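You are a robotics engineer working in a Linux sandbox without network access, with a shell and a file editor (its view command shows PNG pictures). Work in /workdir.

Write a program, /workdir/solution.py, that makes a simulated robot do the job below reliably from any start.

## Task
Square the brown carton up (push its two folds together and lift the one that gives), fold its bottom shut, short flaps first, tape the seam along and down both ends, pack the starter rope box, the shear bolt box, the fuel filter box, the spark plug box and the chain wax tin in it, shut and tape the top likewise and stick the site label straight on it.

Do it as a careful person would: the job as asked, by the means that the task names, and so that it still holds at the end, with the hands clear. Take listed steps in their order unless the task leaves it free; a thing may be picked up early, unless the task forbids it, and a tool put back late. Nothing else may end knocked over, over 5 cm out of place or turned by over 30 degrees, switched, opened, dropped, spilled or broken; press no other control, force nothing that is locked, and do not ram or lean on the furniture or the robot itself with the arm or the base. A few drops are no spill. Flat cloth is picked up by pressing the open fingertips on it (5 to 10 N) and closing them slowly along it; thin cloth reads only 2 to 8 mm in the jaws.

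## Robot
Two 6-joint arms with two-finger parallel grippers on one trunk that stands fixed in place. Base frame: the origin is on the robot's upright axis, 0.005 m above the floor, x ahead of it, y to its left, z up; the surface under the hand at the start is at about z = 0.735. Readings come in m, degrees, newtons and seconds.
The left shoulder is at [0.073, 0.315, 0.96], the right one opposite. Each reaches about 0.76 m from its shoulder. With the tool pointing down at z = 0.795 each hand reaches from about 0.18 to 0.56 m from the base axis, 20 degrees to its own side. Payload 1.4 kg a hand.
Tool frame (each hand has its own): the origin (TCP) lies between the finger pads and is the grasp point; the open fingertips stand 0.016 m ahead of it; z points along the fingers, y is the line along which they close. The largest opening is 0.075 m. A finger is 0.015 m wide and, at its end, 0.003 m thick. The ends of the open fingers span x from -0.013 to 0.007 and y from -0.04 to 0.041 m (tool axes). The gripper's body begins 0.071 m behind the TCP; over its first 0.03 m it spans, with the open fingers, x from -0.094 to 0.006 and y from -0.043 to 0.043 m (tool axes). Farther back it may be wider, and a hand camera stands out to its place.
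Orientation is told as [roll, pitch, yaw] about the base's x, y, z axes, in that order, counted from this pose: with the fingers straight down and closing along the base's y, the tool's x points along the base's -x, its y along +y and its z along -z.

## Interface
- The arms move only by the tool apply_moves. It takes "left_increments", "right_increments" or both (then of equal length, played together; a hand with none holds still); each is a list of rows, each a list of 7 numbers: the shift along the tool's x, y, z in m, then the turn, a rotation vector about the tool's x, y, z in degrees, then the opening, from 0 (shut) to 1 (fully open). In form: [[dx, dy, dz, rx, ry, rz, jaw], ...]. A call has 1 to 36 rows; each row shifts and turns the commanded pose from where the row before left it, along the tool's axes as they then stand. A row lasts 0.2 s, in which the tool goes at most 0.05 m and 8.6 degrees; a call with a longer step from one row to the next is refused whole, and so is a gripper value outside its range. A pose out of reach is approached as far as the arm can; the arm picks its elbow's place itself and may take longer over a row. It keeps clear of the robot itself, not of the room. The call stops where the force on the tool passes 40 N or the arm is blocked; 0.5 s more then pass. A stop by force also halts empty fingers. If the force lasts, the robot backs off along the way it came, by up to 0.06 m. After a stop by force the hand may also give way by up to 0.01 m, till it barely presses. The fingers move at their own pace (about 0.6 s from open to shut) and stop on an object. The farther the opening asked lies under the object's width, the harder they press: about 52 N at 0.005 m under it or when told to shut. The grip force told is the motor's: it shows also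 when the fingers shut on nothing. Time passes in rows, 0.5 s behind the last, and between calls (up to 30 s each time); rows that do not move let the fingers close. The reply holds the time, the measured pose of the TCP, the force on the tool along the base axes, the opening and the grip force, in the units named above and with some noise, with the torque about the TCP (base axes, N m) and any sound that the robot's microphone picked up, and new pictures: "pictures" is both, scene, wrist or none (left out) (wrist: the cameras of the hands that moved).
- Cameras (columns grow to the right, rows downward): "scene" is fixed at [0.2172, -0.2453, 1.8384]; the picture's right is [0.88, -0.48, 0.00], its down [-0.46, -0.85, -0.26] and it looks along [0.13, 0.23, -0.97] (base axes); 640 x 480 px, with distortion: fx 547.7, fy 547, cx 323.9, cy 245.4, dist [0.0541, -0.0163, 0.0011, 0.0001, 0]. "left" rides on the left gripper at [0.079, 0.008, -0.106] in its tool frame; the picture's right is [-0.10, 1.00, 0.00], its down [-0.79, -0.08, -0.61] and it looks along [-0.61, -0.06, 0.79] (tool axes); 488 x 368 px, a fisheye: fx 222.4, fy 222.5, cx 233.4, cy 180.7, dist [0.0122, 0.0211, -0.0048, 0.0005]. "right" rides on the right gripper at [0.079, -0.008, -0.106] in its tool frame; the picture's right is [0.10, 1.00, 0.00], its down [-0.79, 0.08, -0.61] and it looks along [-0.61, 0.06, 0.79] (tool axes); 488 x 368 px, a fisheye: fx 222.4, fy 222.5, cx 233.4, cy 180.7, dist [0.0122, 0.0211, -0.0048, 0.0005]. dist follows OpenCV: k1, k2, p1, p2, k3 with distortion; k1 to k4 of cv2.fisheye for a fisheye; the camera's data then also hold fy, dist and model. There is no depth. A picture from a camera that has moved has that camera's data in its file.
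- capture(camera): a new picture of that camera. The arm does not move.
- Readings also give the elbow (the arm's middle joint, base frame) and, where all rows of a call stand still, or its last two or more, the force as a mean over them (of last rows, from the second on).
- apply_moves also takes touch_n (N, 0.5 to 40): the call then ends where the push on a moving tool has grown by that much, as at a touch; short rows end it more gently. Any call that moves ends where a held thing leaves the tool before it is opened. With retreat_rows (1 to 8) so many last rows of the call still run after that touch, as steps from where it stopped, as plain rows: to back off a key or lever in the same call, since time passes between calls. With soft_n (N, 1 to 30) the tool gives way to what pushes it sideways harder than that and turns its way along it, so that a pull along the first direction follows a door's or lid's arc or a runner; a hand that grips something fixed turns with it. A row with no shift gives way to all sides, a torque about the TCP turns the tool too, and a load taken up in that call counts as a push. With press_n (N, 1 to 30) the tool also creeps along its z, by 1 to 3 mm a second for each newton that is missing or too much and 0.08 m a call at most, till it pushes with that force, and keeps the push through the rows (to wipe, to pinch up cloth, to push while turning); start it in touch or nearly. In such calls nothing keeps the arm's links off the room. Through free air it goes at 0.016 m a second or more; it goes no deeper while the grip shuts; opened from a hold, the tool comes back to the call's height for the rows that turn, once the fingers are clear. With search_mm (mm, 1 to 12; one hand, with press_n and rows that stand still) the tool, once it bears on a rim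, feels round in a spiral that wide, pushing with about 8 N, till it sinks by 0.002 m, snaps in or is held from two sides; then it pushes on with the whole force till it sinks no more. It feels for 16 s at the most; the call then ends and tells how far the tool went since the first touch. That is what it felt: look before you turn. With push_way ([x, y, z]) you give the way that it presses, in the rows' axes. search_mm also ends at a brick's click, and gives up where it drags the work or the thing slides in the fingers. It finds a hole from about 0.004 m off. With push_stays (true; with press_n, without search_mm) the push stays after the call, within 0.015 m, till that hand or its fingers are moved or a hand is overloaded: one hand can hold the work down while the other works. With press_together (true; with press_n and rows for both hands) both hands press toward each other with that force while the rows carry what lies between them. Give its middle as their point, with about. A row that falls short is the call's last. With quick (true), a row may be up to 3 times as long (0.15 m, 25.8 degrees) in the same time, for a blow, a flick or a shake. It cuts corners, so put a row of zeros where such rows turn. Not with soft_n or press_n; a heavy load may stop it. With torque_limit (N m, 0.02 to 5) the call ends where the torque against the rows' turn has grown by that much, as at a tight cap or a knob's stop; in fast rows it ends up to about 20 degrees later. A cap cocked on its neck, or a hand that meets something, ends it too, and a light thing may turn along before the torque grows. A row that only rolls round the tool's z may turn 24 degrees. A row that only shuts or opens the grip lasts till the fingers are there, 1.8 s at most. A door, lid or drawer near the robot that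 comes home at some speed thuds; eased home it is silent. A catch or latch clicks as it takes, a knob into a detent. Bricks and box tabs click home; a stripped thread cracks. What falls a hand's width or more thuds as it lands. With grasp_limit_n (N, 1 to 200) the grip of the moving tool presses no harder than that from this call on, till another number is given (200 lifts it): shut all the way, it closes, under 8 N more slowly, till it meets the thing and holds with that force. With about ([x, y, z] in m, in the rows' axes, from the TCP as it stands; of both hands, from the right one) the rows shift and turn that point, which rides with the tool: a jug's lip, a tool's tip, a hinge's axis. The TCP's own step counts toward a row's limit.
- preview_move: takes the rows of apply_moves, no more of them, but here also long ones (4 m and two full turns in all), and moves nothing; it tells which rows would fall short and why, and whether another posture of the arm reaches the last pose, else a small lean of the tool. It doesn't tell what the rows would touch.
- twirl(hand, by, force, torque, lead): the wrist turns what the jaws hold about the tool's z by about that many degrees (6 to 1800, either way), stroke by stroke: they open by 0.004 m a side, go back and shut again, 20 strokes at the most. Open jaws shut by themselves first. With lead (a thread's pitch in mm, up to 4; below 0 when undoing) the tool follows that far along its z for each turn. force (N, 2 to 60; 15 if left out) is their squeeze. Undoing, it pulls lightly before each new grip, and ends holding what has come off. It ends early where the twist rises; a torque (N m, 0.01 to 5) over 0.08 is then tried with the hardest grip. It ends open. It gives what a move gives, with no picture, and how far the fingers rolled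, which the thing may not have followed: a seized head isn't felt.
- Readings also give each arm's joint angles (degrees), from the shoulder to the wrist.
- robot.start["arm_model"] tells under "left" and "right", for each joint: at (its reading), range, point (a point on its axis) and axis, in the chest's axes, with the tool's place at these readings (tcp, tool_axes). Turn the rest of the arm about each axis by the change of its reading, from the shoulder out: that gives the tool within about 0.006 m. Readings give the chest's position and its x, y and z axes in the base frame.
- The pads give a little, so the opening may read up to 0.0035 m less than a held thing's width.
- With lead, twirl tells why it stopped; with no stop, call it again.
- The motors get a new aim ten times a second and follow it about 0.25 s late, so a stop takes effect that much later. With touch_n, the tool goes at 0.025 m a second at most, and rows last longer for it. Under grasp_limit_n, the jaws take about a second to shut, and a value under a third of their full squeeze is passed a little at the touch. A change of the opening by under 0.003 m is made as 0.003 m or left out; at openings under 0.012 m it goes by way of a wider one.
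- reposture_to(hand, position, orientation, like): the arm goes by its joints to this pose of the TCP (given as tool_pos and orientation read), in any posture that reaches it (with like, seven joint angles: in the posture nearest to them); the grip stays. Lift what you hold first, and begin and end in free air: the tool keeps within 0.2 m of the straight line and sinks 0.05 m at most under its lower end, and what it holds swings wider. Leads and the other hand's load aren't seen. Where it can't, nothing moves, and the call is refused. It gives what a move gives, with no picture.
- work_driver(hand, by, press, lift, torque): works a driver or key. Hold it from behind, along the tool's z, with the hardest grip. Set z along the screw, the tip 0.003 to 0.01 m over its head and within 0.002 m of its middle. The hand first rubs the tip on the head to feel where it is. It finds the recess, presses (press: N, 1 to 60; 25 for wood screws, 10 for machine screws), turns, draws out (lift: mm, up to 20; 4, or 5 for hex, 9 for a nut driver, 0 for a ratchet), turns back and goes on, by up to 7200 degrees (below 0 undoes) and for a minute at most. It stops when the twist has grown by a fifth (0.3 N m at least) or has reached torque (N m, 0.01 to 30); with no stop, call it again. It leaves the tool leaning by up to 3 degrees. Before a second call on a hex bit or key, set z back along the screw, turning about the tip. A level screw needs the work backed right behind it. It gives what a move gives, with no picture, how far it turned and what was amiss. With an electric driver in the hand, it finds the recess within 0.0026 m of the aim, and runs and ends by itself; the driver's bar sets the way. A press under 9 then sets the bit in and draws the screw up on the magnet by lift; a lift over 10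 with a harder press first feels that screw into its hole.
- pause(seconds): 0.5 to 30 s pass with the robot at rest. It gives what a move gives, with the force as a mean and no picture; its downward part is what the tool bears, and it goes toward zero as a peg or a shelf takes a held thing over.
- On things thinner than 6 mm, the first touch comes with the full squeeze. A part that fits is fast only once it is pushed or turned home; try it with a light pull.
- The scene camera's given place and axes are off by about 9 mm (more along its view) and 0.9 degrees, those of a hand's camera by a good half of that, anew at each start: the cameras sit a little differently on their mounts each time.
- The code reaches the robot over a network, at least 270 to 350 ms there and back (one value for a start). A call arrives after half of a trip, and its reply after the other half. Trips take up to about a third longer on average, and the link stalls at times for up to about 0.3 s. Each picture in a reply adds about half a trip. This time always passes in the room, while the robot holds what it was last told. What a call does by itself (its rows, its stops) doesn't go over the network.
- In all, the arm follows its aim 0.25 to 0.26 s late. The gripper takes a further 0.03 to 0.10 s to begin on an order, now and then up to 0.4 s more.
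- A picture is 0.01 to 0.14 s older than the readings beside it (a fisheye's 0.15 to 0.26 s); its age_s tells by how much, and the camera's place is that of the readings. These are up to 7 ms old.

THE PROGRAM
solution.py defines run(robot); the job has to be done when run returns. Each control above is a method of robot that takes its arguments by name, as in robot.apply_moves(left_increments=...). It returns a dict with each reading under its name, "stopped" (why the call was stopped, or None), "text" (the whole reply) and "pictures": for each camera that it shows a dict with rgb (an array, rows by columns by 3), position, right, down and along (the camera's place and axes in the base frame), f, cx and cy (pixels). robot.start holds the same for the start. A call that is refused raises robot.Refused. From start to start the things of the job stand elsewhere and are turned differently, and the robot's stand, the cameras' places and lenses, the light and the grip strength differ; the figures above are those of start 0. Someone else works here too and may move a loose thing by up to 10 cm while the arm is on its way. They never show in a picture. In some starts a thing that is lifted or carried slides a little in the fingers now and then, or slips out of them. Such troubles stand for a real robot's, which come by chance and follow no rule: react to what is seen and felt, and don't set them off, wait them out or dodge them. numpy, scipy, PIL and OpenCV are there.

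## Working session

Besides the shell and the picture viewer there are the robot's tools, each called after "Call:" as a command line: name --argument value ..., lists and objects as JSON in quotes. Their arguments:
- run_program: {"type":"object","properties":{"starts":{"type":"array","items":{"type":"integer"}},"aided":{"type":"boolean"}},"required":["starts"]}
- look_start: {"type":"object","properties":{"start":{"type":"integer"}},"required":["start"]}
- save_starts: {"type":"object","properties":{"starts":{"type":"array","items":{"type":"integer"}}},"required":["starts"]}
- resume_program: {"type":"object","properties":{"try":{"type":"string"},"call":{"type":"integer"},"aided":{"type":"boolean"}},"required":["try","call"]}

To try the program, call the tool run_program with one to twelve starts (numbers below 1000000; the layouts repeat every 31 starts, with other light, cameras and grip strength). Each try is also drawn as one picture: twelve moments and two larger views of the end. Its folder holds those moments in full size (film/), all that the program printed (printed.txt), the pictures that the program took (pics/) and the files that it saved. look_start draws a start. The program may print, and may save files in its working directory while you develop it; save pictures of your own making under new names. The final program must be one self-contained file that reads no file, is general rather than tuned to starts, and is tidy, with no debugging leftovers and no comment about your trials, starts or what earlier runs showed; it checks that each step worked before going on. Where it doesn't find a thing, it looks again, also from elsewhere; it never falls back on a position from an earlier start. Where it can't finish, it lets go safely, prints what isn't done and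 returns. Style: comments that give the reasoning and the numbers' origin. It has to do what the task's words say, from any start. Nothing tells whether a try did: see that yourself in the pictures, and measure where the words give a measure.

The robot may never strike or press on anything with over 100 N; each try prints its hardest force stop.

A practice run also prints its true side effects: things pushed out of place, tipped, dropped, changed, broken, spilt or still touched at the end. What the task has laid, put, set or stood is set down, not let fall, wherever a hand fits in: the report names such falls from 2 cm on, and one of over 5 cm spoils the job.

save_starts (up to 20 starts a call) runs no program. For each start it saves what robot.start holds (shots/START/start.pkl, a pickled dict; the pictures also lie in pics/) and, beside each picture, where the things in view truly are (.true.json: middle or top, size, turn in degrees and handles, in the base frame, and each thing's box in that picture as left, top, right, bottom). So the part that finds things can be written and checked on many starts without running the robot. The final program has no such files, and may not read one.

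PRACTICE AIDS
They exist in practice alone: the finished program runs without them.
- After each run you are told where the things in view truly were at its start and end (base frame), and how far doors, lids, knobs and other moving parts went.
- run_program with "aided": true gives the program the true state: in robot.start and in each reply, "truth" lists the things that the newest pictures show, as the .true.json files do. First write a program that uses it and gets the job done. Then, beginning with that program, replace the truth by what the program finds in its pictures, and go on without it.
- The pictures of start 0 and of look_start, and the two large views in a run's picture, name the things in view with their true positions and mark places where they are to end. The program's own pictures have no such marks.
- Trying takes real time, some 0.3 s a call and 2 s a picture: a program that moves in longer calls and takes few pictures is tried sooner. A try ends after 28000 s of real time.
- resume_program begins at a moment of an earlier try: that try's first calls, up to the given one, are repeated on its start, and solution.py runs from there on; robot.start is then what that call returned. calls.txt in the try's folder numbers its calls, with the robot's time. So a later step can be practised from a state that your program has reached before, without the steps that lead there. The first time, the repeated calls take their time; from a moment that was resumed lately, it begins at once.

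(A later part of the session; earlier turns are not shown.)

```bash
cd /workdir && cat src/g_bench.py
```

```text
# ---------------------------------------------------------------- looking and finding ways

AMPLE = 0.015  # more clearance than this is no better: a hand gets within about 5 mm of its aim
Choice = namedtuple("Choice", "score room option")


def clearance(arm, path, blocks):
    frames = arm.links(arm.joints_for(np.array([aim.pose for aim in path]))[0])
    return distance_to(blocks, arm_balls(frames, arm.gap, arm.load)).min()


def room(arm, path, blocks, load=None):
    """The least clearance along a path of aims; a degree from a joint's stop counts as 1.5 mm.
    Only the fingers and what they hold may touch the table."""
    q, margin = arm.joints_for(np.array([aim.pose for aim in path]))
    if margin.min() < 0:
        return -1.0
    frames = arm.links(q)
    gap = max(arm.gap if aim.gap is None else aim.gap for aim in path)
    spare = min(0.0015 * margin.min(), (body_balls(frames) @ [0, 0, 1, -1]).min() + 0.005,
                distance_to(blocks, arm_balls(frames, gap, load or arm.load)).min())
    # For a push the hand is sent farther than it gets, and the robot refuses that near its chest.
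    sent = [at + GIVE * arm.torques(links, apply(aim.pose, aim.at), aim.force)
            for at, links, aim in zip(q, frames, path) if spare > 0 and norm(aim.force) > 6]
    return min(spare, distance_to(CHEST, body_balls(arm.links(sent))).min()) if sent else spare


def rate(options, room_for):
    """Of (cost, option) pairs, the one with the most room beyond its cost."""
    chosen = Choice(-1.0, -1.0, None)
    for cost, option in sorted(options, key=lambda pair: pair[0]):
        if AMPLE - cost <= chosen.score:
            break
        spare = min(room_for(option), AMPLE)
        if spare > 0 and spare - cost > chosen.score:
            chosen = Choice(spare - cost, spare, option)
    return chosen


def needed(option, what):
    if option is None:
        raise Failed(f"there is no room to {what}")
    return option


def choose(options, room_for, what):
    return needed(rate(options, room_for).option, what)


def best_path(arm, options, blocks, load=None):
    return rate(options, lambda path: room(arm, path, blocks, load)).option


def best_room(arm, options, blocks, load=None):
    return rate(options, lambda path: room(arm, path, blocks, load)).room


def choose_path(arm, options, blocks, what):
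    return needed(best_path(arm, options, blocks), what)


def swept_by(arm, path, load=None):
    return [each for aim in path for each in
            arm_blocks(arm.links(arm.joints_for(aim.pose)[0]), aim.gap or 0, load or arm.load)]


def carried(change, path):
    """A path that has gone along with a thing's change of pose."""
    return [aim._replace(pose=change @ aim.pose, force=change[:3, :3] @ aim.force) for aim in path]


class Bench(Rig):
    """The robot at its table, with all that lies on it."""

    def __init__(self, robot):
        super().__init__(robot)
        self.table = None
        self.leaflet = Thing("leaflet", "white", LEAFLET_SHEET, LEAFLET_BOXES, range(-30, 31, 10))
        self.carton = Carton()
        self.gun = Gun()
        self.label = Thing("label", "white", LABEL_SHEET, FEEDER_BOXES, range(-60, 61, 10),
                           FEEDER_HEIGHT)
        self.label_place = None  # on the carton's top, once it is laid
        self.goods = [Good(name, *looks) for name, looks in GOODS.items()]
        self.things = [self.leaflet, self.carton, self.gun, self.label, *self.goods]
        self.loose = [*self.goods, self.gun]
        for thing in self.things:  # the leaflet stands behind them all
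            thing.neighbours = [other for other in self.things[1:] if other is not thing]
        self.dice = np.random.default_rng(0)

    def obstacles(self, *but):
        return CHEST + [each for thing in self.things if thing not in but for each in thing.blocks()]

    def fixtures(self):
        """What has to stay where it is."""
        return self.obstacles(self.carton, *self.loose)

    def other(self, arm):
        return self.arms[arm is self.left]

    def other_arm(self, arm, aim=None):
        """The other arm, where it is or at an aim, with the distance that the robot keeps from it."""
        return [(at, half + 0.015) for at, half in swept_by(self.other(arm), [aim or self.other(arm).aim])]

    def on_table(self, points):
        """How far points are inside the table's rim."""
        inside = np.asarray(points)[..., :2] - self.table[:2, 3]
        return (TABLE_HALF - np.abs(inside @ self.table[:2, :2])).min(-1)

    def route(self, arm, goal, blocks, berth=0.03):
        """Joint angles that lead to an aim round the blocks: the shortest way through poses
        scattered above the straight one, of which only as many legs are checked as need be."""
        gap = max(arm.gap, goal.gap or 0)
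        ends = np.array([arm.aim.pose, goal.pose])
        q = arm.joints_for(ends)[0]
        near = q[0] + (q[1] - q[0]) * self.dice.uniform(-0.1, 1.1, (300, 1)) + self.dice.normal(0, 12, (300, 6))
        near[:, 1:3] -= self.dice.uniform(0, 30, (300, 2))  # shoulder and elbow raise the hand
        nodes, margin = arm.joints_for(np.vstack([*(shift(z=z) @ ends for z in (0.04, 0.08, 0.14, 0.2)),
                                                  arm.links(near)[:, -1]]))
        nodes = np.vstack([q, nodes[margin > 6]])

        def clearance(joints):
            return distance_to([*blocks, block(-2, 2, -2, 2, -1, 0)], arm_balls(arm.links(joints), gap, arm.load))

        # A swing gives things a wide berth, except near its ends where they are closer.
        spare = clearance(q)

        def clear(joints):
            least = np.minimum(spare - 0.003 + berth / 60 * norm(joints[:, None] - q), berth).min(1)
            return clearance(joints) >= least

        nodes = nodes[clear(nodes)]
        cost, checked = norm((nodes[:, None] - nodes) * SWEEP) + 10, set()
        while len(checked) < 300:
            before, chain = dijkstra(cost, indices=0, return_predecessors=True)[1], [1]
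            while chain[0] > 0:
                chain.insert(0, before[chain[0]])
            if chain[0] < 0:
                break
            legs = [leg for leg in zip(chain, chain[1:]) if leg not in checked]
            if not legs:
                return nodes[chain[1:]]
            a, b = legs[0]
            checked.add((a, b))
            if not clear(np.linspace(nodes[a], nodes[b], int(cost[a, b] / 4))).all():
                cost[a, b] = cost[b, a] = np.inf
        if berth > 0.01:
            return self.route(arm, goal, blocks, berth / 2)
        raise Failed(f"the {arm.name} arm finds no free way")

    def travel(self, goals):
        """Take arms through free air to their aims: together if they stay apart, else in turn."""
        for arm, goal in goals.items():
            if goal.gap is not None:
                if arm.load.thing:
                    raise Failed(f"the {arm.name} hand is not free")
                arm.aim = arm.aim._replace(gap=goal.gap)
        if len(goals) == 2:
            ways = eased({arm: self.route(arm, goals[arm], self.obstacles()) for arm in goals})
            left, right = (arm.links(ways[arm]) for arm in self.arms)
            if all(distance_to(arm_blocks(a, OPENING, self.left.load),
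                               arm_balls(b, OPENING, self.right.load)) > 0.04
                   for a, b in zip(left, right)):
                self.swing(ways)
                return
        for arm in sorted(goals, key=lambda arm: -room(arm, [goals[arm]], self.other_arm(arm))):
            self.swing(eased({arm: self.route(arm, goals[arm], self.obstacles() + self.other_arm(arm))}))

    def withdraw(self):
        """Take hands that touch something back into free air."""
        for arm in self.arms:
            ways = [((back + up + 2 * out) / 100,
                     [Aim(shift(0, out * arm.side, up) @ arm.pose @ shift(z=-back) @ turn(Y, -pitch))])
                    for back, up, pitch in ((0, 0, 0), (0, 0.06, 0), (0.06, 0, 0), (0.05, 0.04, 0),
                                            (0.05, 0.1, 10), (0.05, 0.15, 20)) for out in (0, 0.05)]
            path = (best_path(arm, ways, self.obstacles() + self.other_arm(arm))
                    or best_path(arm, ways[2:], CHEST) or ways[0][1])
            with contextlib.suppress(Failed):  # then it stays as far as it has got
                if not arm.load.blocks and arm.gap > arm.aim.gap + 0.0015:  # it is shut on a flap
                    self.move({arm: [Aim(arm.pose, max(arm.gap, 0.03))]}, rest=2)
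                self.move({arm: path}, speed=0.06)

    def free_arms(self):
        return [arm for arm in self.arms if not arm.load.blocks]

    def viewpoint(self, arm, point, distance, blocks, aside=0.0):
        """A pose from which a hand's camera, on its own side of a point, looks down at it."""
        way = np.degrees(np.arctan2(*(point - arm.shoulder[:3, 3])[1::-1])) - arm.side * (15 + aside)
        options = []
        for yaw, pitch, further in itertools.product(range(-40, 41, 20), (-10, 5, 20, 35, 50),
                                                     (1, 0.8, 1.2, 1.5)):
            # The middle of what the fingers leave of the picture is 20 degrees off their line.
            pose = (hand(point, way + yaw, pitch) @ turn(Y, -20) @ shift(z=-distance * further)
                    @ turn(Y, 20) @ shift(*FINGERTIP - arm.mount[:3, 3]))
            options.append(((abs(yaw) + abs(pitch - 25)) / 4000 + abs(further - 1) / 50, Aim(pose)))
        return rate(options, lambda aim: room(arm, [aim], blocks) - 0.015).option

    def views_of(self, point, arms, distance=0.36, aside=0.0):
        goals = {}
        for arm in arms:
            # An arm that stays, or whose pose is chosen already, is in the way of this one.
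            beside = self.other_arm(arm, *goals.values()) if goals or len(arms) == 1 else []
            goals[arm] = self.viewpoint(arm, point, distance, self.obstacles() + beside, aside) or arm.aim
        self.travel(goals)
        return self.look(arms)

    def approach(self, paths, watched=False):
        """Bring hands to the start of their paths. An idle arm that is in the way or is to watch
        goes first, if it can to where it sees the carton."""
        for arm, path in paths.items():
            idle, swept = self.other(arm), swept_by(arm, path)
            if idle not in paths and (watched or clearance(idle, [idle.aim], swept) < 0.05):
                blocks = self.obstacles() + self.other_arm(idle) + [(at, half + 0.05) for at, half in swept]
                aims = (self.viewpoint(idle, point, 0.36, blocks, 15)
                        for point in np.linspace(self.carton.body[:3, 3], [0.5, 0.45 * idle.side, 0], 4))
                self.travel({idle: next(filter(None, aims), idle.aim)})
        self.travel({arm: path[0] for arm, path in paths.items()})

    def free_for(self, thing):
        """The cells of the ground plan on which to look for a thing: the gun and the leaflet have
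        the colours of several others."""
        cells = np.dstack([GROUND, np.zeros(GROUND.shape) + 0.01])[:, :, None]
        alike = [each for other in (self.gun, self.leaflet) if other is not thing
                 for each in other.blocks()]
        return (self.on_table(GROUND) > -0.03) & (distance_to(alike, cells) > 0)

    def seen_in(self, thing, views):
        """Whether the views show a thing, where it was or elsewhere; its pose is then set."""
        return (thing.pose is not None and thing.refit(views)
                or thing.accept(thing.best_fit(views, self.free_for(thing))))

    def find(self, thing, views=()):
        """Locate a thing in the views at hand; failing that, look at it, and then all round."""
        if views and self.seen_in(thing, views):
            return
        self.withdraw()
        arms = self.free_arms()
        if thing.pose is not None:
            middle = apply(thing.pose, thing.faces.mean((0, 1)))
            nearest = min(arms, key=lambda arm: norm(arm.shoulder[:3, 3] - middle))
            for distance, aside in ((0.38, 0), (0.45, -25)):
                views = self.views_of(middle, arms if thing is self.carton else [nearest], distance, aside)
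                if self.seen_in(thing, views):
                    return
        views = []
        for arm in arms:
            for x, y in ((0.45, 0.05), (0.6, 0.3), (0.55, 0.55), (0.35, 0.45)):
                views += self.views_of(np.array([x, y * arm.side, 0]), [arm], 0.4, -15)
        if not self.seen_in(thing, views):
            raise Failed(f"the {thing.name} is nowhere to be seen")

    def reach_for(self, thing, plan):
        """Bring hands to the start of the paths that plan() gives, and return these paths as they
        have to run for where the thing is seen from there: it may have been moved meanwhile."""
        for _ in range(4):
            paths, before = plan(), thing.pose
            self.approach(paths, thing is self.carton)
            views = self.look(self.arms if thing is self.carton else list(paths))
            if not thing.refit(views):
                self.find(thing, views)
            elif (np.abs(change_of(before, thing.pose)) < [0.012] * 3 + [6] * 3).all():
                return {arm: carried(thing.pose @ inv(before), path) for arm, path in paths.items()}
            if norm(change_of(before, thing.pose)[:3]) > 0.03:
                break
        raise Failed(f"the {thing.name} is not where the hands expect it")

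    def reach_for_carton(self, options, what, arms=None):
        """The same at the carton, for each hand by the best of its options(arm)."""
        return self.reach_for(self.carton, lambda: {
            arm: choose_path(arm, options(arm), self.obstacles(self.carton), what) for arm in arms or self.arms})

    def carton_became(self, after):
        """Find the carton, and tell whether it looks more as it should after some work than before."""
        carton, before = self.carton, self.carton.at(self.carton.pose)
        carton.become(after)
        views = self.views_of(carton.body[:3, 3], self.free_arms())
        new, old = (state.best_fit(views, self.free_for(carton)).match for state in (after, before))
        LOG('  became', new, old)
        if new < old - 0.02:
            carton.become(before)
        self.find(carton, views)
        return new >= old - 0.02

    def survey(self):
        """Look all round, calibrate arms and cameras, and find the table and all that is on it."""
        views = []
        for q in SURVEY:
            self.swing(eased({arm: [q] for arm in self.arms}), gap=0)
            views += self.look()
        points = calibrate(views, self.arms)
        for arm in self.arms:
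            arm.grey = balance([view for view in views if view.arm is arm])
        _, x, y, yaw = likely_places(from_above(views, "table", 0), TABLE_TOP, range(-24, 25, 3))[0]
        top = fit(views, lambda v: {"table": apply(nudge(v), TABLE_TOP)}, [x, y, 0, 0, 0, yaw],
                  [0.05, 0.05, 0.01, 1, 1, 3], FROM_AFAR)
        if top.match < 0.4:
            raise Failed("the table's rim is not to be seen")
        self.table = placed(*top.values[:2], 0, top.values[5])
        for arm in self.arms:
            arm.shoulder = self.table @ inv(nudge(top.values)) @ arm.shoulder
            arm.aim = arm.aim._replace(pose=arm.pose)
        for view in views:
            view.place()
        # Nothing on the table but the leaflet is higher than the feeder.
        high = points[(self.on_table(points) > 0) & (np.abs(points[:, 2] - 0.18) < 0.09)]
        self.leaflet.pose = placed(*np.median(high, axis=0)[:2], 0, yaw) @ shift(-0.09, -0.02)
        for _ in range(3):
            self.leaflet.take(self.leaflet.fit_at(views, *self.leaflet.pose[:2, 3],
                                                  yaw_of(self.leaflet.pose)).values)
        for thing in [thing for thing in self.things[1:] if not self.seen_in(thing, views)]:
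            self.find(thing)
        for thing in self.loose:
            thing.arm = self.left if (inv(self.table) @ thing.pose)[1, 3] > 0 else self.right
        self.gun.arm = self.right
```

```bash
cd /workdir && for d in runs/11[0-9]_* runs/12[0-9]_*; do grep -A1 "^gave" $d/log.txt 2>/dev/null | grep -v '^--' | paste - - | sed "s|^|$(basename $d | sed s/start//) |" | sed 's/stopped.*stop); //; s/ g[0-9]* / /; s/ fit #[0-9]* carton \[[^]]*\]//' | cut -c1-135; done
```

```text
111_0 gave True 14 |l e[-3  0 -1] 0d F[1 8 9] |r e[-15  16  -5] 4d F[  0 -10   5] g49	  !! #49 {'the commanded pose is now the measured
111_12 gave True 14 |l e[-3 -1 -2] 0d F[-3  8 12] |r e[-17  18  -6] 4d F[ 1 -6  3] g70	  fit #55 carton  [ 0.478 -0.053] [-81  84   1  
111_17 gave True 14 |l e[-2  0 -2] 0d F[-4  6  9] |r e[-16  12  -8] 4d F[ 6 -8  1] g70	  fit #42 carton NO [ 0.471 -0.1  ] [-57 105   1
111_29 gave True 14 |l e[-4  2 -2] 1d F[-2  8 12] |r e[-19  22  -5] 6d F[  0 -10   5] g49	  fit #38 carton  [ 0.368 -0.174] [-91  84   
111_4 gave True 14 |l e[ 1  1 -1] 1d F[ 1  8 10] |r e[-13  20  -6] 5d F[-2 -9  5] g49	  fit #42 carton  [ 0.37  -0.181] [-103   85    0
111_7 gave True 14 |l e[ 0 -2 -3] 0d F[2 4 8] |r e[-10  18   0] 4d F[-2 -7  2] g49	  fit #60 carton  [ 0.429 -0.102] [-98  84   1   1  
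114_17 gave True 14 |l e[-2  1 -2] 1d F[-6  9 12] |r e[-18  13  -7] 4d F[ 6 -9  6] g70	  > 1/22 #47 t=119 |l e[-1  2 -1] 1d F[1 1 0] g0
117_1 gave True 14 |l e[-2 -1 -3] 0d F[-2  7 11] |r e[-10   6  -5] 2d F[ 1 -9  3] g49	  fit #42 carton  [ 0.466 -0.021] [-86  85   0   
117_10 gave True 17 |l e[-1  1 -2] 0d F[ 0  8 11] |r e[-11  20  -1] 5d F[ -1 -12   5] g50	  fit #52 carton  [ 0.4   -0.058] [-93  85   
117_2 gave True 14 |l e[-3 -1 -2] 1d F[-2  6 10] |r e[-14  18  -2] 4d F[ 0 -9  2] g70	  fit #42 carton  [0.487 0.117] [-80  87   1   1 
117_3 gave True 14 |l e[ 0  1 -2] 0d F[-4  6 11] |r e[-16   8  -8] 4d F[ 3 -8  4] g70	  fit #38 carton  [ 0.454 -0.109] [-61  86   0   
117_5 gave True 14 |l e[-1  1 -2] 1d F[-3  8  7] |r e[-23  14  -9] 5d F[  3 -12   6] g70	  fit #58 carton  [0.463 0.118] [-63  85   0  
117_6 gave True 14 |l e[-2  1 -1] 1d F[-2  9 11] |r e[-9 14 -2] 3d F[  0 -11   6] g39	  fit #42 carton  [ 0.353 -0.176] [-87  85   2   
117_8 gave True 14 |l e[-2  2 -4] 1d F[ 1  8 11] |r e[-10  23  -4] 5d F[-1 -8  3] g49	  fit #46 carton  [ 0.437 -0.2  ] [-103   85    0
117_9 gave True 11 |l e[-5  2 -4] 1d F[-6  9 12] |r e[-22  23  -7] 7d F[ 3 -6  3] g70	  fit #51 carton  [ 0.448 -0.154] [-68  84   0   
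124_11 gave True 17 |l e[-3  0 -4] 1d F[-1 12 11] |r e[-24  62  26] 15d F[ 0 -4  2] g49	  fit #48 carton  [0.384 0.127] [-75  83   1   
124_13 gave True 14 |l e[-2  0 -3] 0d F[0 7 8] |r e[-15  19  -4] 5d F[  2 -13   6] g49	  fit #29 carton  [ 0.476 -0.201] [-86  84   0  
124_14 gave True 14 |l e[-3 -1 -3] 1d F[-4 10 12] |r e[-21  15  -7] 4d F[  0 -12   7] g70	  fit #47 carton  [0.477 0.142] [-68  87  -1 
124_15 gave True 17 |l e[-2  1 -3] 0d F[-1 10 12] |r e[-8 27  0] 6d F[ -2 -12   7] g71	  fit #56 carton  [ 0.404 -0.103] [-93  83   2  
124_16 gave True 14 |l e[-3 -2 -3] 1d F[ 1  7 10] |r e[-6  8 -4] 2d F[ 0 -9  2] g49	  fit #47 carton  [ 0.478 -0.081] [-96  85   1   1 
124_18 gave True 14 |l e[-3  0 -3] 0d F[-1  8 11] |r e[-17  14  -8] 5d F[  0 -10   4] g49	  fit #38 carton  [ 0.483 -0.104] [-87  84   
124_19 gave True 14 |l e[-2 -1 -1] 0d F[-5 10 12] |r e[-20  12  -7] 5d F[  4 -12   4] g49	  fit #47 carton  [ 0.453 -0.112] [-78  85   
124_21 gave True 17 |l e[-3  0 -4] 1d F[1 9 9] |r e[-14  65  19] 15d F[-2 -4  3] g70	  fit #54 carton  [0.397 0.002] [-90  84   0   0  
126_22 gave True 14 |l e[-2  0 -3] 0d F[0 8 9] |r e[-16  10  -9] 4d F[  2 -11   5] g49	  !! #41 {'the commanded pose is now the measure
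126_22 gave False 26 |l e[-4 -1 -3] 1d F[ 0 11 14] |r e[-14  15   2] 4d F[  2 -24  12] g50	  fit #60 carton  [ 0.427 -0.02 ] [-88   7  
126_23 gave True 14 |l e[-1  1 -1] 0d F[-3 10 10] |r e[-14  13  -5] 3d F[  1 -12   7] g49	  !! #47 {'the commanded pose is now the meas
126_23 gave True 23 |l e[-1  1 -1] 0d F[-2 11 14] |r e[-10  21   8] 5d F[  5 -18  10] g49	  fit #65 carton  [0.496 0.054] [-75  85   0 
126_24 gave True 17 |l e[-3 -1 -2] 0d F[-1  8 10] |r e[-17  33   1] 8d F[  5 -12   8] g71	  fit #54 carton  [ 0.522 -0.018] [-81  85   
126_25 gave True 14 |l e[-2  0 -2] 0d F[-1  8 12] |r e[-12  16  -7] 4d F[  0 -11   5] g50	  fit #43 carton  [ 0.47 -0.1 ] [-91  84   0 
126_26 gave True 14 |l e[-3 -1 -2] 1d F[-5  6  9] |r e[-22  20  -6] 6d F[ 2 -8  3] g50	  fit #57 carton  [ 0.479 -0.122] [-71  85   0  
126_27 gave True 14 |l e[ 0 -2 -1] 1d F[ 2  9 10] |r e[-13  10  -7] 3d F[ -1 -12   5] g49	  !! #47 {'the commanded pose is now the meas
126_27 gave True 23 |l e[ 1  0 -2] 1d F[ 2 10 11] |r e[-9 26 15] 7d F[ -1 -21  14] g49	  !! #63 {'the commanded pose is now the measure
126_27 gave True 11 |l e[-1  1 -2] 0d F[2 5 7] |r e[-32  56   0] 12d F[1 0 1] g48	  fit #79 carton NO [ 0.533 -0.05 ] [-82  71   2   2 
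126_28 gave True 14 |l e[-5  2 -4] 2d F[-7 12 14] |r e[-24  15  -8] 5d F[  3 -13  12] g70	  fit #54 carton  [0.454 0.063] [-60  83   0 
126_30 gave True 17 |l e[-2 -1 -1] 0d F[-2  8 11] |r e[-24  45  11] 11d F[ 2 -9  8] g71	  fit #44 carton  [0.452 0.102] [-70  86   0   
```

```bash
cd /workdir && cat dev/mk.py; ls dev | tr '\n' ' '; cat dev/dbg*.py 2>/dev/null | head -120
```

```text
# mk.py [from=RUN_startS:STEP] [stop=K] [dbg=N] [x=extra.py]  -> solution.py (dev build)
import sys,glob,pickle
A=dict(a.split('=') for a in sys.argv[1:]);C={k:int(v) for k,v in A.items() if k in('stop','dbg','split')}
if 'cams' in A: C['cams']=A['cams']
if 'from' in A:
    r,k=A['from'].split(':');r,s=r.split('_');d=glob.glob('/workdir/runs/%03d_start%s'%(int(r),s))[0];C['src']=d+'/state%02d.pkl'%int(k);C['first']=int(A.get('first',k))
    print('resume',d.split('/')[-1],pickle.load(open(C['src'],'rb'))[1]['n'])
s=''.join(open(f).read() for f in sorted(glob.glob('/workdir/src/*.py')))+'\nCFG=%r\n'%C+open('/workdir/dev/freeze.py').read()+open('/workdir/dev/hook.py').read()+(open(A['x']).read() if 'x' in A else '')
compile(s,'solution.py','exec');open('/workdir/solution.py','w').write(s)
b.sh ba.py benches cal cam.py dall.sh dry.py e1.py e10.py e11.py e12.py e13.py e14.py e15.py e16.py e17.py e18.py e19.py e2.py e20.py e21.py e22.py e23.py e24.py e3.py e4.py e5.py e6.py e7.py e8.py e9.py env.py freeze.py hook.py kfit.py last.sh lay.py lg.sh lib0.py lib1.py lp.sh ls.sh mk.py mkbench.py mont.py ov.py ovl.py pr.py pv.py sl.sh sm.py sub.py top.py tp.py tr.py vw.py x_a.py x_b.py x_ends.py x_grip.py x_gun.py x_mu.py x_pic.py x_poke.py x_probe.py x_roll.py x_self.py x_sq.py x_sq2.py x_survey.py x_tip.py x_tip2.py 
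```

```bash
cd /workdir && cat dev/hook.py; cat dev/x_tip.py; cat src/z_run.py
```

```text
# ======== dev hook
np.set_printoptions(precision=3,suppress=True,linewidth=220)
class G: n=0;t=0;b=None;f=None;truth={};seen={};views=[]
def LOG(*a):
    if G.f is None: G.f=open('log.txt','w')
    print(*['%.4g'%x if isinstance(x,float) else x for x in a],file=G.f,flush=True)
def TRUE():
    S=G.seen
    return ' '.join('%s=%d'%(''.join(w[0] for w in n.split()),t['now']) for n,t in sorted(S.items()) if 'now' in t and abs(t['now'])>2 and n not in('back wall','right wall'))+''.join(' %s=%s %d'%(n[:5],S[n]['centre'][:2],S[n]['yaw']) for n in ('brown carton',) if n in S)
def STATE(b,arms=None):
    return ' '.join('|%s e%s %.0fd F%s g%d'%(a.name[0],((apply(a.pose,a.aim.at)-apply(a.aim.pose,a.aim.at))*1e3).round().astype(int),norm(change_of(a.pose,a.aim.pose)[3:]),a.felt.round().astype(int),a.gap*1e3) for a in arms or b.arms)
def DBG(tag,level=1):
    b=G.b
    if level<=CFG.get('dbg',1):
        r=_call(b,'apply_moves',**{a.name+'_increments':[[0]*6+[float(a.aim.gap/OPENING)]] for a in b.arms},pictures=CFG.get('cams','both'))
        for a in b.arms:
            if a.name in r['pictures']: View(r['pictures'][a.name],a,b.arms)
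    LOG('  >',tag,'#%d t=%.0f'%(G.n,G.t),STATE(b),TRUE())
_call0=Rig.call
def _call(s,control,**k):
    G.n+=1
    r=_call0(s,control,**k);G.t=r['t']
    G.seen={t['name'].replace('brown carton ',''):t for t in r.get('truth',[])};G.truth.update(G.seen)
    odd={a:v for a,v in r.items() if not a.startswith(('left_','right_','chest','left joints','right joints','stopped ')) and a not in('t','text','truth','pictures','stops so far') and v}
    if 'scene' in (r.get('pictures') or {}): os.makedirs('views',exist_ok=True);pickle.dump(dict(r['pictures']['scene']),open('views/%03d_scene.pkl'%G.n,'wb'))
    if odd and list(odd)!=['heard'] or 'thud' in str(odd): LOG('  !! #%d'%G.n,odd,STATE(s))
    return r
Rig.call=_call
_move=Rig.move
def _mv(s,paths,speed=.12,rest=0,**k):
    n=CFG.get('split',0);L=max(map(len,paths.values()))
    if not n or speed>.2 or L<=n: return _move(s,paths,speed,rest,**k)
    h=''
    for i in range(0,L,n):
        r=_move(s,{a:p[i:i+n] or p[-1:] for a,p in paths.items()},speed,rest*(i+n>=L),**k);h+=r['heard'];DBG('%d/%d'%(min(i+n,L),L))
    return dict(r,heard=h)
Rig.move=_mv
_vinit=View.__init__
def _vi(s,*a):
    _vinit(s,*a);s.n=G.n;os.makedirs('views',exist_ok=True)
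    pickle.dump(dict(s.__dict__,arm=s.arm.name,loads={a.name:tuple(x)[1:] for a,x in s.loads.items()},states={a.name:x for a,x in s.states.items()}),open('views/%03d_%s.pkl'%(G.n,s.arm.name),'wb'))
View.__init__=_vi
_acc=Thing.accept
def _ac(s,f):
    old=s.pose;r=_acc(s,f)
    if G.n>18 or not r: LOG('  fit #%d'%G.n,s.name,'' if r else 'NO',f.values[:2],np.round(f.values[2:]).astype(int),'m%.2f %d'%(f.match,f.shown),'' if old is None else 'd%s'%np.round(np.r_[(f.values[:2]-old[:2,3])*1e3,wrap(f.values[2]-yaw_of(old))]).astype(int),TRUE() if s.name=='carton' else '')
    return r
Thing.accept=_ac
_finit=Failed.__init__
def _fi(s,*a):
    _finit(s,*a);LOG('  FAILED #%d'%G.n,*a);G.lost=getattr(G,'lost',0)+('nowhere' in a[0])
    if G.lost>1: raise KeyError('lost')
Failed.__init__=_fi
def run(robot):
    import traceback
    first=0;src=CFG.get('src')
    if src:
        class R0: start=pickle.load(open('/workdir/shots/0/start.pkl','rb'))
        b=Bench(R0);b.robot=robot;m=thaw(b,src);G.n=m['n'];first=CFG['first'];G.truth=m.get('truth',{})
    else: b=Bench(robot)
    G.b=b
    try:
        for k,(name,step,*ar) in enumerate(STEPS):
            if k<first: continue
            freeze(b,'state%02d.pkl'%k,n=G.n,truth=G.truth)
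            if k>=CFG.get('stop',99): break
            LOG('== %d %s #%d t=%.0f cpu=%.0f'%(k,name,G.n,G.t,time.process_time()));persist(step,b,*ar)
        else: freeze(b,'state%02d.pkl'%(k+1),n=G.n,truth=G.truth)
        if 'extra' in globals(): extra(b);freeze(b,'state99.pkl',n=G.n,truth=G.truth)
        LOG('== END #%d t=%.0f'%(G.n,G.t))
    except Exception as e:
        LOG(traceback.format_exc() if not isinstance(e,Failed) and getattr(G,"lost",0)<2 else ' <- '.join('%s:%d'%(x.name,x.lineno) for x in traceback.extract_tb(e.__traceback__)[::-1]));freeze(b,'fail.pkl',n=G.n,truth=G.truth);print('FAIL',e)
        CFG['dbg']=9;DBG('fail')
def peek(b,arm,P,ways):
    for yaw,pitch,d in ways:
        aim=Aim(hand(P,yaw,pitch)@turn(Y,-20)@shift(z=-d)@turn(Y,20)@shift(*FINGERTIP-arm.mount[:3,3]),0)
        if room(arm,[aim],b.obstacles()+b.other_arm(arm))>.005: b.travel({arm:aim});b.look([arm]);LOG('peek',G.n,yaw,pitch,d);return
    LOG('no peek')
def INSIDE(b):
    if 'brown carton' not in G.truth: return ''
    c=G.truth['brown carton'];F=placed(*c['centre'][:2],0,c['yaw'])@shift(y=-.077);F=F@turn(Z,180*(F[0,1]<0));z=.96-b.left.shoulder[2,3]
    return ' '.join('%s%s y%d t%s;'%(g.name.split()[1],(apply(inv(F),np.array(t['centre'])-z*Z)*1e3).round().astype(int),wrap(t['yaw']-c['yaw'],180),t.get('tilt','')) for g in b.goods for t in [G.seen.get(g.name)] if t and norm(np.array(t['centre'][:2])-F[:2,3])<.13)
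def persist(step,b,*a): return step(b,*a)


# ---------------------------------------------------------------- the job

def stand_up(bench):
    if not bench.carton.stands:
        if bench.carton.corner < SQUARE_ENOUGH:
            square_up(bench)
        tip_over(bench, CROSSWISE, later=flap_needs(bench, FLAP + HEIGHT, True))


def fold_short_flaps(bench):
    bring(bench, CROSSWISE, flap_needs(bench, bench.carton.top[2, 3], True))
    push_flaps(bench, lambda arm: overfolding_paths(ahead(bench.carton.top), arm), fold_flaps(bench), 92)


def fold_long_flaps(bench, last):
    """At a spot that suits the taping too, and if it can what comes after that."""
    height = bench.carton.top[2, 3]
    bring(bench, LENGTHWISE, taping_needs(bench, height) + flap_needs(bench, height, False),
          label_needs(bench, height) if last else tipping_needs(bench, bench.carton.at(np.eye(4)).shut()),
          bench.gun.blocks_at_home() * last)
    fold_flaps(bench)


def turn_over(bench):
    carton = bench.carton
    if carton.taped and carton.stands:
        bring(bench, LENGTHWISE, tipping_needs(bench, carton.at(np.eye(4))))
        tip_over(bench, LENGTHWISE)
    if not carton.stands:
        tip_over(bench, LENGTHWISE)


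def stand_clear(bench):
    for thing in filter(None, [arm.load.thing for arm in bench.arms]):
        put(bench, thing, [(-AMPLE, thing.home), *parking_places(bench, thing)])
    bench.travel({arm: Aim(arm.links(SURVEY[2])[-1], 0.03) for arm in bench.arms})


STEPS = [("look round", Bench.survey),
         ("square the carton up", square_up),
         ("stand it on end", stand_up),
         ("fold the bottom's short flaps", fold_short_flaps),
         ("fold the bottom's long flaps", fold_long_flaps, False),
         ("tape the bottom", tape_seam),
         ("lay the tape gun down", lay_gun_down, True),
         ("turn the carton over", turn_over),
         *((f"pack the {name}", lambda bench, k: pack(bench, bench.goods[k]), k) for k, name in enumerate(GOODS)),
         ("fold the top's short flaps", fold_short_flaps),
         ("fold the top's long flaps", fold_long_flaps, True),
         ("tape the top", tape_seam),
         ("put the tape gun back", lay_gun_down, False),
         ("lay the label on", lay_label),
         ("press it down", press_label),
         ("take the hands away", stand_clear)]


def run(robot):
    bench = Bench(robot)
    for k, (_, step, *arguments) in enumerate(STEPS):
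        try:
            persist(step, bench, *arguments)
        except Failed as trouble:
            print(f"Giving up, since {trouble}. Not done:", "; ".join(name for name, *_ in STEPS[k:]))
            with contextlib.suppress(Failed):
                stand_clear(bench)
            return
```

```bash
cd /workdir && cat src/h_carrying.py
```

```text
# ---------------------------------------------------------------- taking and putting down

def persist(step, bench, *arguments):
    """Do a step that starts from what it sees; try again if it fails."""
    for tries_left in range(5, -1, -1):
        try:
            return step(bench, *arguments)
        except Failed as trouble:
            recover(bench)
            if not tries_left:
                raise
            print(f"Once more, since {trouble}.")


def recover(bench):
    """Get both hands into free air, and look for what has slipped out of them."""
    lost = [release(arm) for arm in bench.arms if arm.load.thing and has_slipped(arm)]
    bench.withdraw()
    for thing in lost:
        search(bench, thing, bench.look())


def search(bench, thing, views):
    """Find a thing that has fallen. Only in the carton can it be hidden."""
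    try:
        bench.find(thing, views)
    except Failed:
        if thing not in bench.goods or not bench.carton.holds(thing.pose):
            raise
        print(f"The {thing.name} was last held over the carton, and is not to be seen outside it.")


def has_slipped(arm):
    return arm.gap < arm.load.thing.width - 0.012


def release(arm):
    """Note that an arm's load now lies below where it was held."""
    thing, pose = arm.load.thing, arm.pose @ arm.load.seat
    thing.take([*pose[:2, 3], yaw_of(pose)])
    arm.load = Load()
    return thing


def best_grasp(bench, thing, room_after=lambda load: AMPLE):
    """The path to a grasp for which room_after(load) says that the thing can be put down."""
    blocks = bench.obstacles(thing)

    def room_for(path):
        spare = room(thing.arm, path, blocks)
        return min(spare, room_after(thing.as_load(path[-1].pose))) if spare > 0 else spare

    return rate(thing.grasps(), room_for).option


def take(bench, thing, room_after):
    """Grasp and lift a thing, unless it is held already."""
    arm = thing.arm
    if arm.load.thing is thing:
        return
    path = bench.reach_for(thing, lambda: {
        arm: needed(best_grasp(bench, thing, room_after), f"take the {thing.name}")})[arm]
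    bench.move({arm: path}, speed=0.06)
    if norm(arm.miss) < 0.012:
        bench.shut(arm, thing.grip)
    LOG('  take', thing.name, STATE(bench, [arm]))
    if abs(arm.gap - thing.width) > 0.007:
        bench.move({arm: [path[-1]] * 2 + path[::-1]}, speed=0.06)
        raise Failed(f"the grasp missed the {thing.name}")
    thing.home = thing.pose if thing.home is None else thing.home
    # As far as the hand has missed its aim along the jaws' line, they have centred the thing.
    missed = nudge(change_of(path[-1].pose, arm.pose) * [1, 0, 1, 0, 1, 0])
    arm.load, thing.pose = thing.as_load(path[-1].pose @ missed), None
    bench.move({arm: [Aim(shift(z=0.05) @ path[-1].pose)]}, speed=0.06)


def check_hold(arm):
    if has_slipped(arm):
        raise Failed(f"the {arm.load.thing.name} has slipped out")


def gauge(bench, arm):
    """See how a load sits in the jaws: it may have slid or swivelled between them."""
    def pose(v):
        return arm.pose @ nudge([v[0], 0, v[1], 0, v[2], 0]) @ arm.load.seat

    thing, (view,) = arm.load.thing, bench.look([arm])
    check_hold(arm)
    del view.loads[arm]
    found = fit([view], lambda v: {thing.colour: apply(pose(v), thing.faces)}, [0, 0, 0],
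                [0.006, 0.006, 6], FROM_AFAR)
    LOG('  gauge #%d' % G.n, thing.name, found.values * [1e3, 1e3, 1], found.match, found.shown, found.doubt * [1e3, 1e3, 1])
    if found.match > 0.5:
        arm.load = thing.as_load(arm.pose, pose(found.values))


def lowering(pose, load):
    """The path that sets a load down at a pose, with the gap to which the jaws will open."""
    return [Aim(shift(z=height) @ pose @ inv(load.seat), min(load.thing.width + 0.02, OPENING))
            for height in (0.06, 0.01, -0.001)]


def held(path):
    """A path with the jaws left as they are."""
    return [aim._replace(gap=None) for aim in path]


def set_down(bench, arm, path):
    """Follow a path with the jaws shut, open them at its end and go back along it."""
    bench.move({arm: held(path)}, speed=0.06)
    LOG('  down', STATE(bench, [arm]))
    check_hold(arm)
    release(arm)
    bench.move({arm: [path[-1]] * 2 + path[::-1]}, speed=0.08)


def parking_places(bench, thing, keep_out=(), grasp=None):
    """Free places for a thing; they cost least where it is easily taken again, far from the carton."""
    arm, blocks = thing.arm, bench.obstacles(thing) + [hull(bench.carton, bench.carton.pose, 0.015)]
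    places = np.array([placed(*arm.shoulder[:2, 3], thing.height, way * arm.side) @ placed(far, 0, 0, yaw)
                       for way in range(-45, 91, 3) for far in np.arange(0.2, 0.63, 0.02) for yaw in (0, -35, 35)])
    around = moved(places, balls_on([block(*box) for box in thing.boxes]))
    places = places[(bench.on_table(around).min(1) > 0.015) & (distance_to(blocks, around) > 0.03)
                    & (distance_to(keep_out, around) > 0.025)]
    q, margin = arm.joints_for(places @ (thing.grasp() if grasp is None else grasp))
    spare = np.minimum(0.001 * margin, distance_to(bench.obstacles(thing), arm_balls(arm.links(q), OPENING)))
    costs = (0.006 * (spare < 0.005) + np.clip(AMPLE - spare, 0, AMPLE) / 4
             + np.maximum(0.36 - norm((places - bench.carton.pose)[:, :3, 3]), 0) / 50)
    return list(zip(costs, places))


def put(bench, thing, places, regrasp=True):
    """Put a thing at the best of some (cost, pose) places."""
    arm, blocks = thing.arm, bench.obstacles(thing)

    def best_place(load):
        return rate(places, lambda pose: room(arm, lowering(pose, load), blocks, load))

    (take_for if regrasp else take)(bench, thing, lambda load: best_place(load).room)
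    path = lowering(needed(best_place(arm.load).option, f"put the {thing.name} down"), arm.load)
    bench.approach({arm: held(path)})
    set_down(bench, arm, path)
    bench.find(thing, bench.look([arm]))


def drawing_paths(good):
    """Two slanting fingers reach 12 mm down behind a box's far edge and draw it along."""
    for yaw, pitch, far, aside in itertools.product(range(0, 360, 30 if good.round else 90), (30, 40, 46, 51, 56),
                                                    (0.08, 0.05), (0, 0.25, -0.25)):
        deep, wide = np.roll(good.size[:2], yaw // 90)
        yield pitch / 1e4 + (0.08 - far) / 10 + abs(aside) / 100, [
            touching(good.pose @ turn(Z, yaw), [deep / 2 + out - way, aside * way, good.size[2] + up],
                     hand(0 * Z, 0, pitch), [0.006, 0, TIP - 0.012 / cos(pitch)], gap=wide / 2)
            for out, up, way in ((0.008, 0.05, 0), (0.008, 0, 0), (0, 0, far / 2), (0, 0, far), (0.008, 0.05, far))]


def draw_nearer(bench, good):
    """For a box that lies across, too far out for the fingers to point down."""
    arm, blocks = good.arm, bench.obstacles(good)
    paths = bench.reach_for(good, lambda: {arm: choose(
        drawing_paths(good), lambda path: room(arm, path, blocks, good.as_load(path[1].pose, good.pose)),
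        f"reach the {good.name}")})
    LOG('  draw', good.name)
    bench.move(paths, speed=0.05)
    good.pose = paths[arm][-1].pose @ inv(paths[arm][0].pose) @ good.pose
    bench.find(good, bench.look([arm]))


def take_for(bench, thing, room_after):
    """Take a thing by a grasp that suits some work. If it lies or is held such that there is none,
    it is first put where it can be taken better."""
    arm = thing.arm
    if arm.load.thing not in (None, thing):
        put(bench, arm.load.thing, parking_places(bench, arm.load.thing))
    for _ in range(3):
        if thing in bench.goods and not arm.load.thing and not best_grasp(bench, thing):
            draw_nearer(bench, thing)
    if room_after(arm.load) <= 0 if arm.load.thing else not best_grasp(bench, thing, room_after):
        LOG('  regrasp', thing.name)
        grasp = choose([(k / 1000, thing.grasp(pitch)) for k, pitch in enumerate(thing.pitches)],
                       lambda grasp: room_after(thing.as_load(grasp, np.eye(4))), f"handle the {thing.name}")
        put(bench, thing, parking_places(bench, thing, grasp=grasp), regrasp=False)
    take(bench, thing, room_after)
```

```bash
cd /workdir && cat > dev/s_peek.py <<'E'
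import pickle,os
def run(robot):
    s=robot.start
    r=robot.apply_moves(left_increments=[[0]*6+[0.0]],right_increments=[[0]*6+[min(1,s['right_finger_gap']/0.075)]],pictures='both')
    for k in ('left_force','right_force','left_tool_pos','right_tool_pos'): print(k,s[k],r[k])
    print([(t['name'][-18:],t['now']) for t in r['truth'] if 'now' in t])
    print(s['text'][:600])
E
cp dev/s_peek.py solution.py
```

```text
(no output)
```

Call:
resume_program --try "126_start22" --call 40 --aided true

```text
start 22: the program ran to its end; ended at 132 s after 1 calls; force stops 0; side effects: sp carton is still touched; sp carton right is still touched; sp carton left is still touched; picture: runs/127_start22/film.png
truly, at the start (base frame, m): brown carton middle [0.404, 0.123, 0.746], turned -80.0 degrees; starter rope box middle [0.397, 0.52, 0.756], turned 33.0 degrees; brown carton inside top [0.36, 0.115, 0.823], turned -80.0 degrees; shear bolt box middle [0.255, 0.499, 0.759], turned 77.0 degrees; fuel filter box middle [0.373, 0.346, 0.763], turned -56.0 degrees; spark plug box middle [0.239, 0.3, 0.757], turned 38.0 degrees; chain wax tin middle [0.385, -0.442, 0.762], turned 67.0 degrees; site label middle [0.47, 0.353, 0.819], turned -80.0 degrees; label feeder middle [0.495, 0.358, 0.782], turned -80.0 degrees; red tape gun middle [0.492, -0.236, 0.773], turned 16.0 degrees; brown carton right bottom flap middle [0.353, -0.074, 0.748], turned to -0.0 degrees (shut 90.0, open 0.0); brown carton left wall middle [0.398, 0.157, 0.752], turned to 2.0 degrees (shut 90.0, open 0.0); brown carton left bottom flap middle [0.314, 0.143, 0.752], turned to 0.0 degrees (shut 90.0, open 0.0); brown carton left top flap middle [0.481, 0.172, 0.752],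 turned to 0.0 degrees (shut 90.0, open 0.0); brown carton back bottom flap middle [0.343, -0.04, 0.755], turned to 0.0 degrees (shut 90.0, open 0.0); brown carton right wall middle [0.437, -0.059, 0.748], turned to 2.0 degrees (shut 90.0, open 0.0)
truly, at the end (base frame, m): brown carton middle [0.415, 0.056, 0.746], turned -82.0 degrees; starter rope box middle [0.397, 0.52, 0.756], turned 33.0 degrees; brown carton inside top [0.371, 0.05, 0.823], turned -82.0 degrees; shear bolt box middle [0.255, 0.499, 0.759], turned 77.0 degrees; fuel filter box middle [0.373, 0.346, 0.763], turned -56.0 degrees; spark plug box middle [0.239, 0.3, 0.757], turned 38.0 degrees; chain wax tin middle [0.385, -0.442, 0.762], turned 67.0 degrees; site label middle [0.47, 0.353, 0.819], turned -80.0 degrees; brown carton left wall middle [0.408, 0.105, 0.791], turned to 33.8 degrees (shut 90.0, open 0.0); brown carton right wall middle [0.439, -0.115, 0.788], turned to 33.8 degrees (shut 90.0, open 0.0); brown carton right bottom flap middle [0.355, -0.127, 0.788], turned to 0.0 degrees (shut 90.0, open 0.0); brown carton back wall middle [0.432, -0.067, 0.833], turned to 146.2 degrees (shut 90.0, open 0.0); brown carton left bottom flap middle [0.324, 0.093, 0.791], turned to -0.0 degrees (shut 90.0, open 0.0); brown carton back bottom flap middle [0.344, -0.079, 0.833], turned to -0.0 degrees (shut 90.0, open 0.0); brown carton left top flap middle [0.492, 0.117, 0.791], turned to -0.0 degrees (shut 90.0, open 0.0); brown carton right top flap middle [0.523, -0.103, 0.788], turned to -0.0 degrees (shut 90.0, open 0.0)
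truly, parts that move: brown carton right bottom flap turns from 90 (shut) to 0 (open) degrees: -0 at the start, -0 to -0 on the way, 0 at the end; brown carton left wall turns from 90 (shut) to 0 (open) degrees: 2 at the start, 2 to 33.8 on the way, 33.8 at the end; brown carton left bottom flap turns from 90 (shut) to 0 (open) degrees: 0 at the start, 0 to 0 on the way, -0 at the end; brown carton left top flap turns from 90 (shut) to 0 (open) degrees: 0 at the start, 0 to 0 on the way, -0 at the end; brown carton back bottom flap turns from 90 (shut) to 0 (open) degrees: 0 at the start, 0 to 0 on the way, -0 at the end; brown carton right wall turns from 90 (shut) to 0 (open) degrees: 2 at the start, 2 to 33.8 on the way, 33.8 at the end; brown carton front top flap turns from 90 (shut) to 0 (open) degrees: 0 at the start, 0 to 0 on the way, 0 at the end; brown carton front bottom flap turns from 90 (shut) to 0 (open) degrees: 0 at the start, 0 to 0 on the way, 0 at the end
left_force [-0.5, 8.5, 9.4] [-0.8, 6.9, 7.8]
right_force [2.1, -11.5, 4.6] [1.4, -10.4, 4.9]
left_tool_pos [0.3848, 0.1708, 0.7667] [0.3848, 0.1708, 0.7667]
right_tool_pos [0.4168, -0.169, 0.8471] [0.4167, -0.1691, 0.8471]
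[('n carton left wall', 33.8), (' carton right wall', 33.8), (' right bottom flap', 0.0), ('n carton back wall', 146.2), ('n left bottom flap', -0.0), ('n back bottom flap', -0.0), ('rton left top flap', -0.0), ('ton right top flap', -0.0)]
t: 130.4
left_tool_pos: [0.3848, 0.1708, 0.7667]
left_orientation: [-45.3, -32.9, 23.8]
left_force: [-0.5, 8.5, 9.4]
left_ft_torque: [0.02, 0.05, -0.04]
left_finger_gap: 0.0
left_gripper_force: 40.3
left_joint angles: [7.1, 31.3, 0.0, 153.0, -53.9, 65.6, 28.3]
left_elbow: [0.216, 0.28, 1.185]
right_tool_pos: [0.4168, -0.169, 0.8471]
right_orientation: [30.4, -24.6, 21.2]
right_force: [2.1, -11.5, 4.6]
right_ft_torque: [-0.46, -0.27, -0.18]
right_finger_gap: 0.0494
right_gripper_force: 3.4
right_joint angles: [7.0, 25.9, 0.0, 109.0, 29.2, 54.6, -15.9]
right_elbow: [0.1939, -0.2829, 1.197]
left
```

Call:
resume_program --try "126_start22" --call 41 --aided true

```text
start 22: the program ran to its end; ended at 134 s after 1 calls; force stops 1, the hardest at 40 N; side effects: sp carton is still touched; sp carton right is still touched; sp carton back is still touched; sp carton left is still touched; picture: runs/128_start22/film.png
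truly, at the start (base frame, m): brown carton middle [0.404, 0.123, 0.746], turned -80.0 degrees; starter rope box middle [0.397, 0.52, 0.756], turned 33.0 degrees; brown carton inside top [0.36, 0.115, 0.823], turned -80.0 degrees; shear bolt box middle [0.255, 0.499, 0.759], turned 77.0 degrees; fuel filter box middle [0.373, 0.346, 0.763], turned -56.0 degrees; spark plug box middle [0.239, 0.3, 0.757], turned 38.0 degrees; chain wax tin middle [0.385, -0.442, 0.762], turned 67.0 degrees; site label middle [0.47, 0.353, 0.819], turned -80.0 degrees; label feeder middle [0.495, 0.358, 0.782], turned -80.0 degrees; red tape gun middle [0.492, -0.236, 0.773], turned 16.0 degrees; brown carton right bottom flap middle [0.353, -0.074, 0.748], turned to -0.0 degrees (shut 90.0, open 0.0); brown carton left wall middle [0.398, 0.157, 0.752], turned to 2.0 degrees (shut 90.0, open 0.0); brown carton left bottom flap middle [0.314, 0.143, 0.752], turned to 0.0 degrees (shut 90.0, open 0.0); brown carton left top flap middle [0.481, 0.172, 0.752], turned to 0.0 degrees (shut 90.0, open 0.0); brown carton back bottom flap middle [0.343, -0.04, 0.755], turned to 0.0 degrees (shut 90.0, open 0.0); brown carton right wall middle [0.437, -0.059, 0.748], turned to 2.0 degrees (shut 90.0, open 0.0)
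truly, at the end (base frame, m): brown carton middle [0.416, 0.057, 0.748], turned -81.0 degrees; starter rope box middle [0.397, 0.52, 0.756], turned 33.0 degrees; brown carton inside top [0.371, 0.052, 0.825], turned -81.0 degrees; shear bolt box middle [0.255, 0.499, 0.759], turned 77.0 degrees; fuel filter box middle [0.373, 0.346, 0.763], turned -56.0 degrees; spark plug box middle [0.239, 0.3, 0.757], turned 38.0 degrees; chain wax tin middle [0.385, -0.442, 0.762], turned 67.0 degrees; site label middle [0.47, 0.353, 0.819], turned -80.0 degrees; brown carton left wall middle [0.407, 0.111, 0.799], turned to 39.6 degrees (shut 90.0, open 0.0); brown carton right wall middle [0.441, -0.109, 0.801], turned to 39.6 degrees (shut 90.0, open 0.0); brown carton right bottom flap middle [0.357, -0.121, 0.8], turned to -0.0 degrees (shut 90.0, open 0.0); brown carton back wall middle [0.432, -0.055, 0.851], turned to 140.4 degrees (shut 90.0, open 0.0); brown carton left bottom flap middle [0.324, 0.098, 0.798], turned to -0.0 degrees (shut 90.0, open 0.0); brown carton back bottom flap middle [0.345, -0.068, 0.85], turned to 0.0 degrees (shut 90.0, open 0.0); brown carton left top flap middle [0.491, 0.124, 0.799], turned to -0.0 degrees (shut 90.0, open 0.0); brown carton right top flap middle [0.525, -0.096, 0.801], turned to -0.0 degrees (shut 90.0, open 0.0)
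truly, parts that move: brown carton right bottom flap turns from 90 (shut) to 0 (open) degrees: -0 at the start, -0 to -0 on the way, -0 at the end; brown carton left wall turns from 90 (shut) to 0 (open) degrees: 2 at the start, 2 to 39.7 on the way, 39.6 at the end; brown carton left bottom flap turns from 90 (shut) to 0 (open) degrees: 0 at the start, 0 to 0 on the way, -0 at the end; brown carton left top flap turns from 90 (shut) to 0 (open) degrees: 0 at the start, 0 to 0 on the way, -0 at the end; brown carton back bottom flap turns from 90 (shut) to 0 (open) degrees: 0 at the start, 0 to 0 on the way, 0 at the end; brown carton right wall turns from 90 (shut) to 0 (open) degrees: 2 at the start, 2 to 39.7 on the way, 39.6 at the end; brown carton back wall turns from 90 (shut) to 0 (open) degrees: 146.2 at the start, 140.3 to 146.2 on the way, 140.4 at the end; brown carton front bottom flap turns from 90 (shut) to 0 (open) degrees: 0 at the start, 0 to 0.8 on the way, 0.8 at the end
left_force [-2.2, 3.2, 2.4] [-2.3, 1.6, 1.9]
right_force [0.8, -1.6, 0.0] [-0.3, -1.1, -0.1]
left_tool_pos [0.3868, 0.1737, 0.7682] [0.3868, 0.1737, 0.7681]
right_tool_pos [0.4227, -0.1585, 0.8563] [0.4228, -0.1587, 0.8563]
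[('n carton left wall', 39.6), (' carton right wall', 39.6), (' right bottom flap', -0.0), ('n carton back wall', 140.4), ('n left bottom flap', -0.0), ('n back bottom flap', 0.0), ('rton left top flap', -0.0), ('ton right top flap', -0.0)]
t: 131.9
left_tool_pos: [0.3868, 0.1737, 0.7682]
left_orientation: [-45.1, -33.1, 24.2]
left_force: [-2.2, 3.2, 2.4]
left_ft_torque: [0.02, -0.01, -0.04]
left_finger_gap: 0.0
left_gripper_force: 40.5
left_joint angles: [6.7, 30.9, 0.0, 153.0, -53.5, 65.8, 28.1]
left_elbow: [0.214, 0.282, 1.187]
right_tool_pos: [0.4227, -0.1585, 0.8563]
right_orientation: [28.6, -26.5, 21.5]
right_force: [0.8, -1.6, 0.0]
right_ft_torque: [0.02, 0.0, -0.03]
right_finger_gap: 0.0489
right_gripper_force: 0.8
right_joint angles: [9.0, 24.2, 0.0, 109.2, 27.1, 56.5, -13.4]
right_elbow: [0.1859, -0.2799, 1.201]
left j
```

```bash
cd /workdir && ls runs/127_start22/pics runs/128_start22/pics | grep png; python3 - <<'E'
import cv2,glob,numpy as np
rows=[]
for r in ('127','128'):
    ims=[]
    for c in ('scene','left','right'):
        im=cv2.imread(sorted(glob.glob(f'runs/{r}_start22/pics/*{c}.png'))[-1])
        if c=='scene': im=im[90:330,140:460]
        else: im=im[::-1,::-1]
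        ims.append(cv2.resize(im,(520,390),interpolation=cv2.INTER_CUBIC))
    rows.append(np.hstack(ims))
cv2.imwrite('v/a.png',np.vstack(rows))
E
```

```text
058_left.png
058_right.png
058_scene.png
060_left.png
060_right.png
060_scene.png
```

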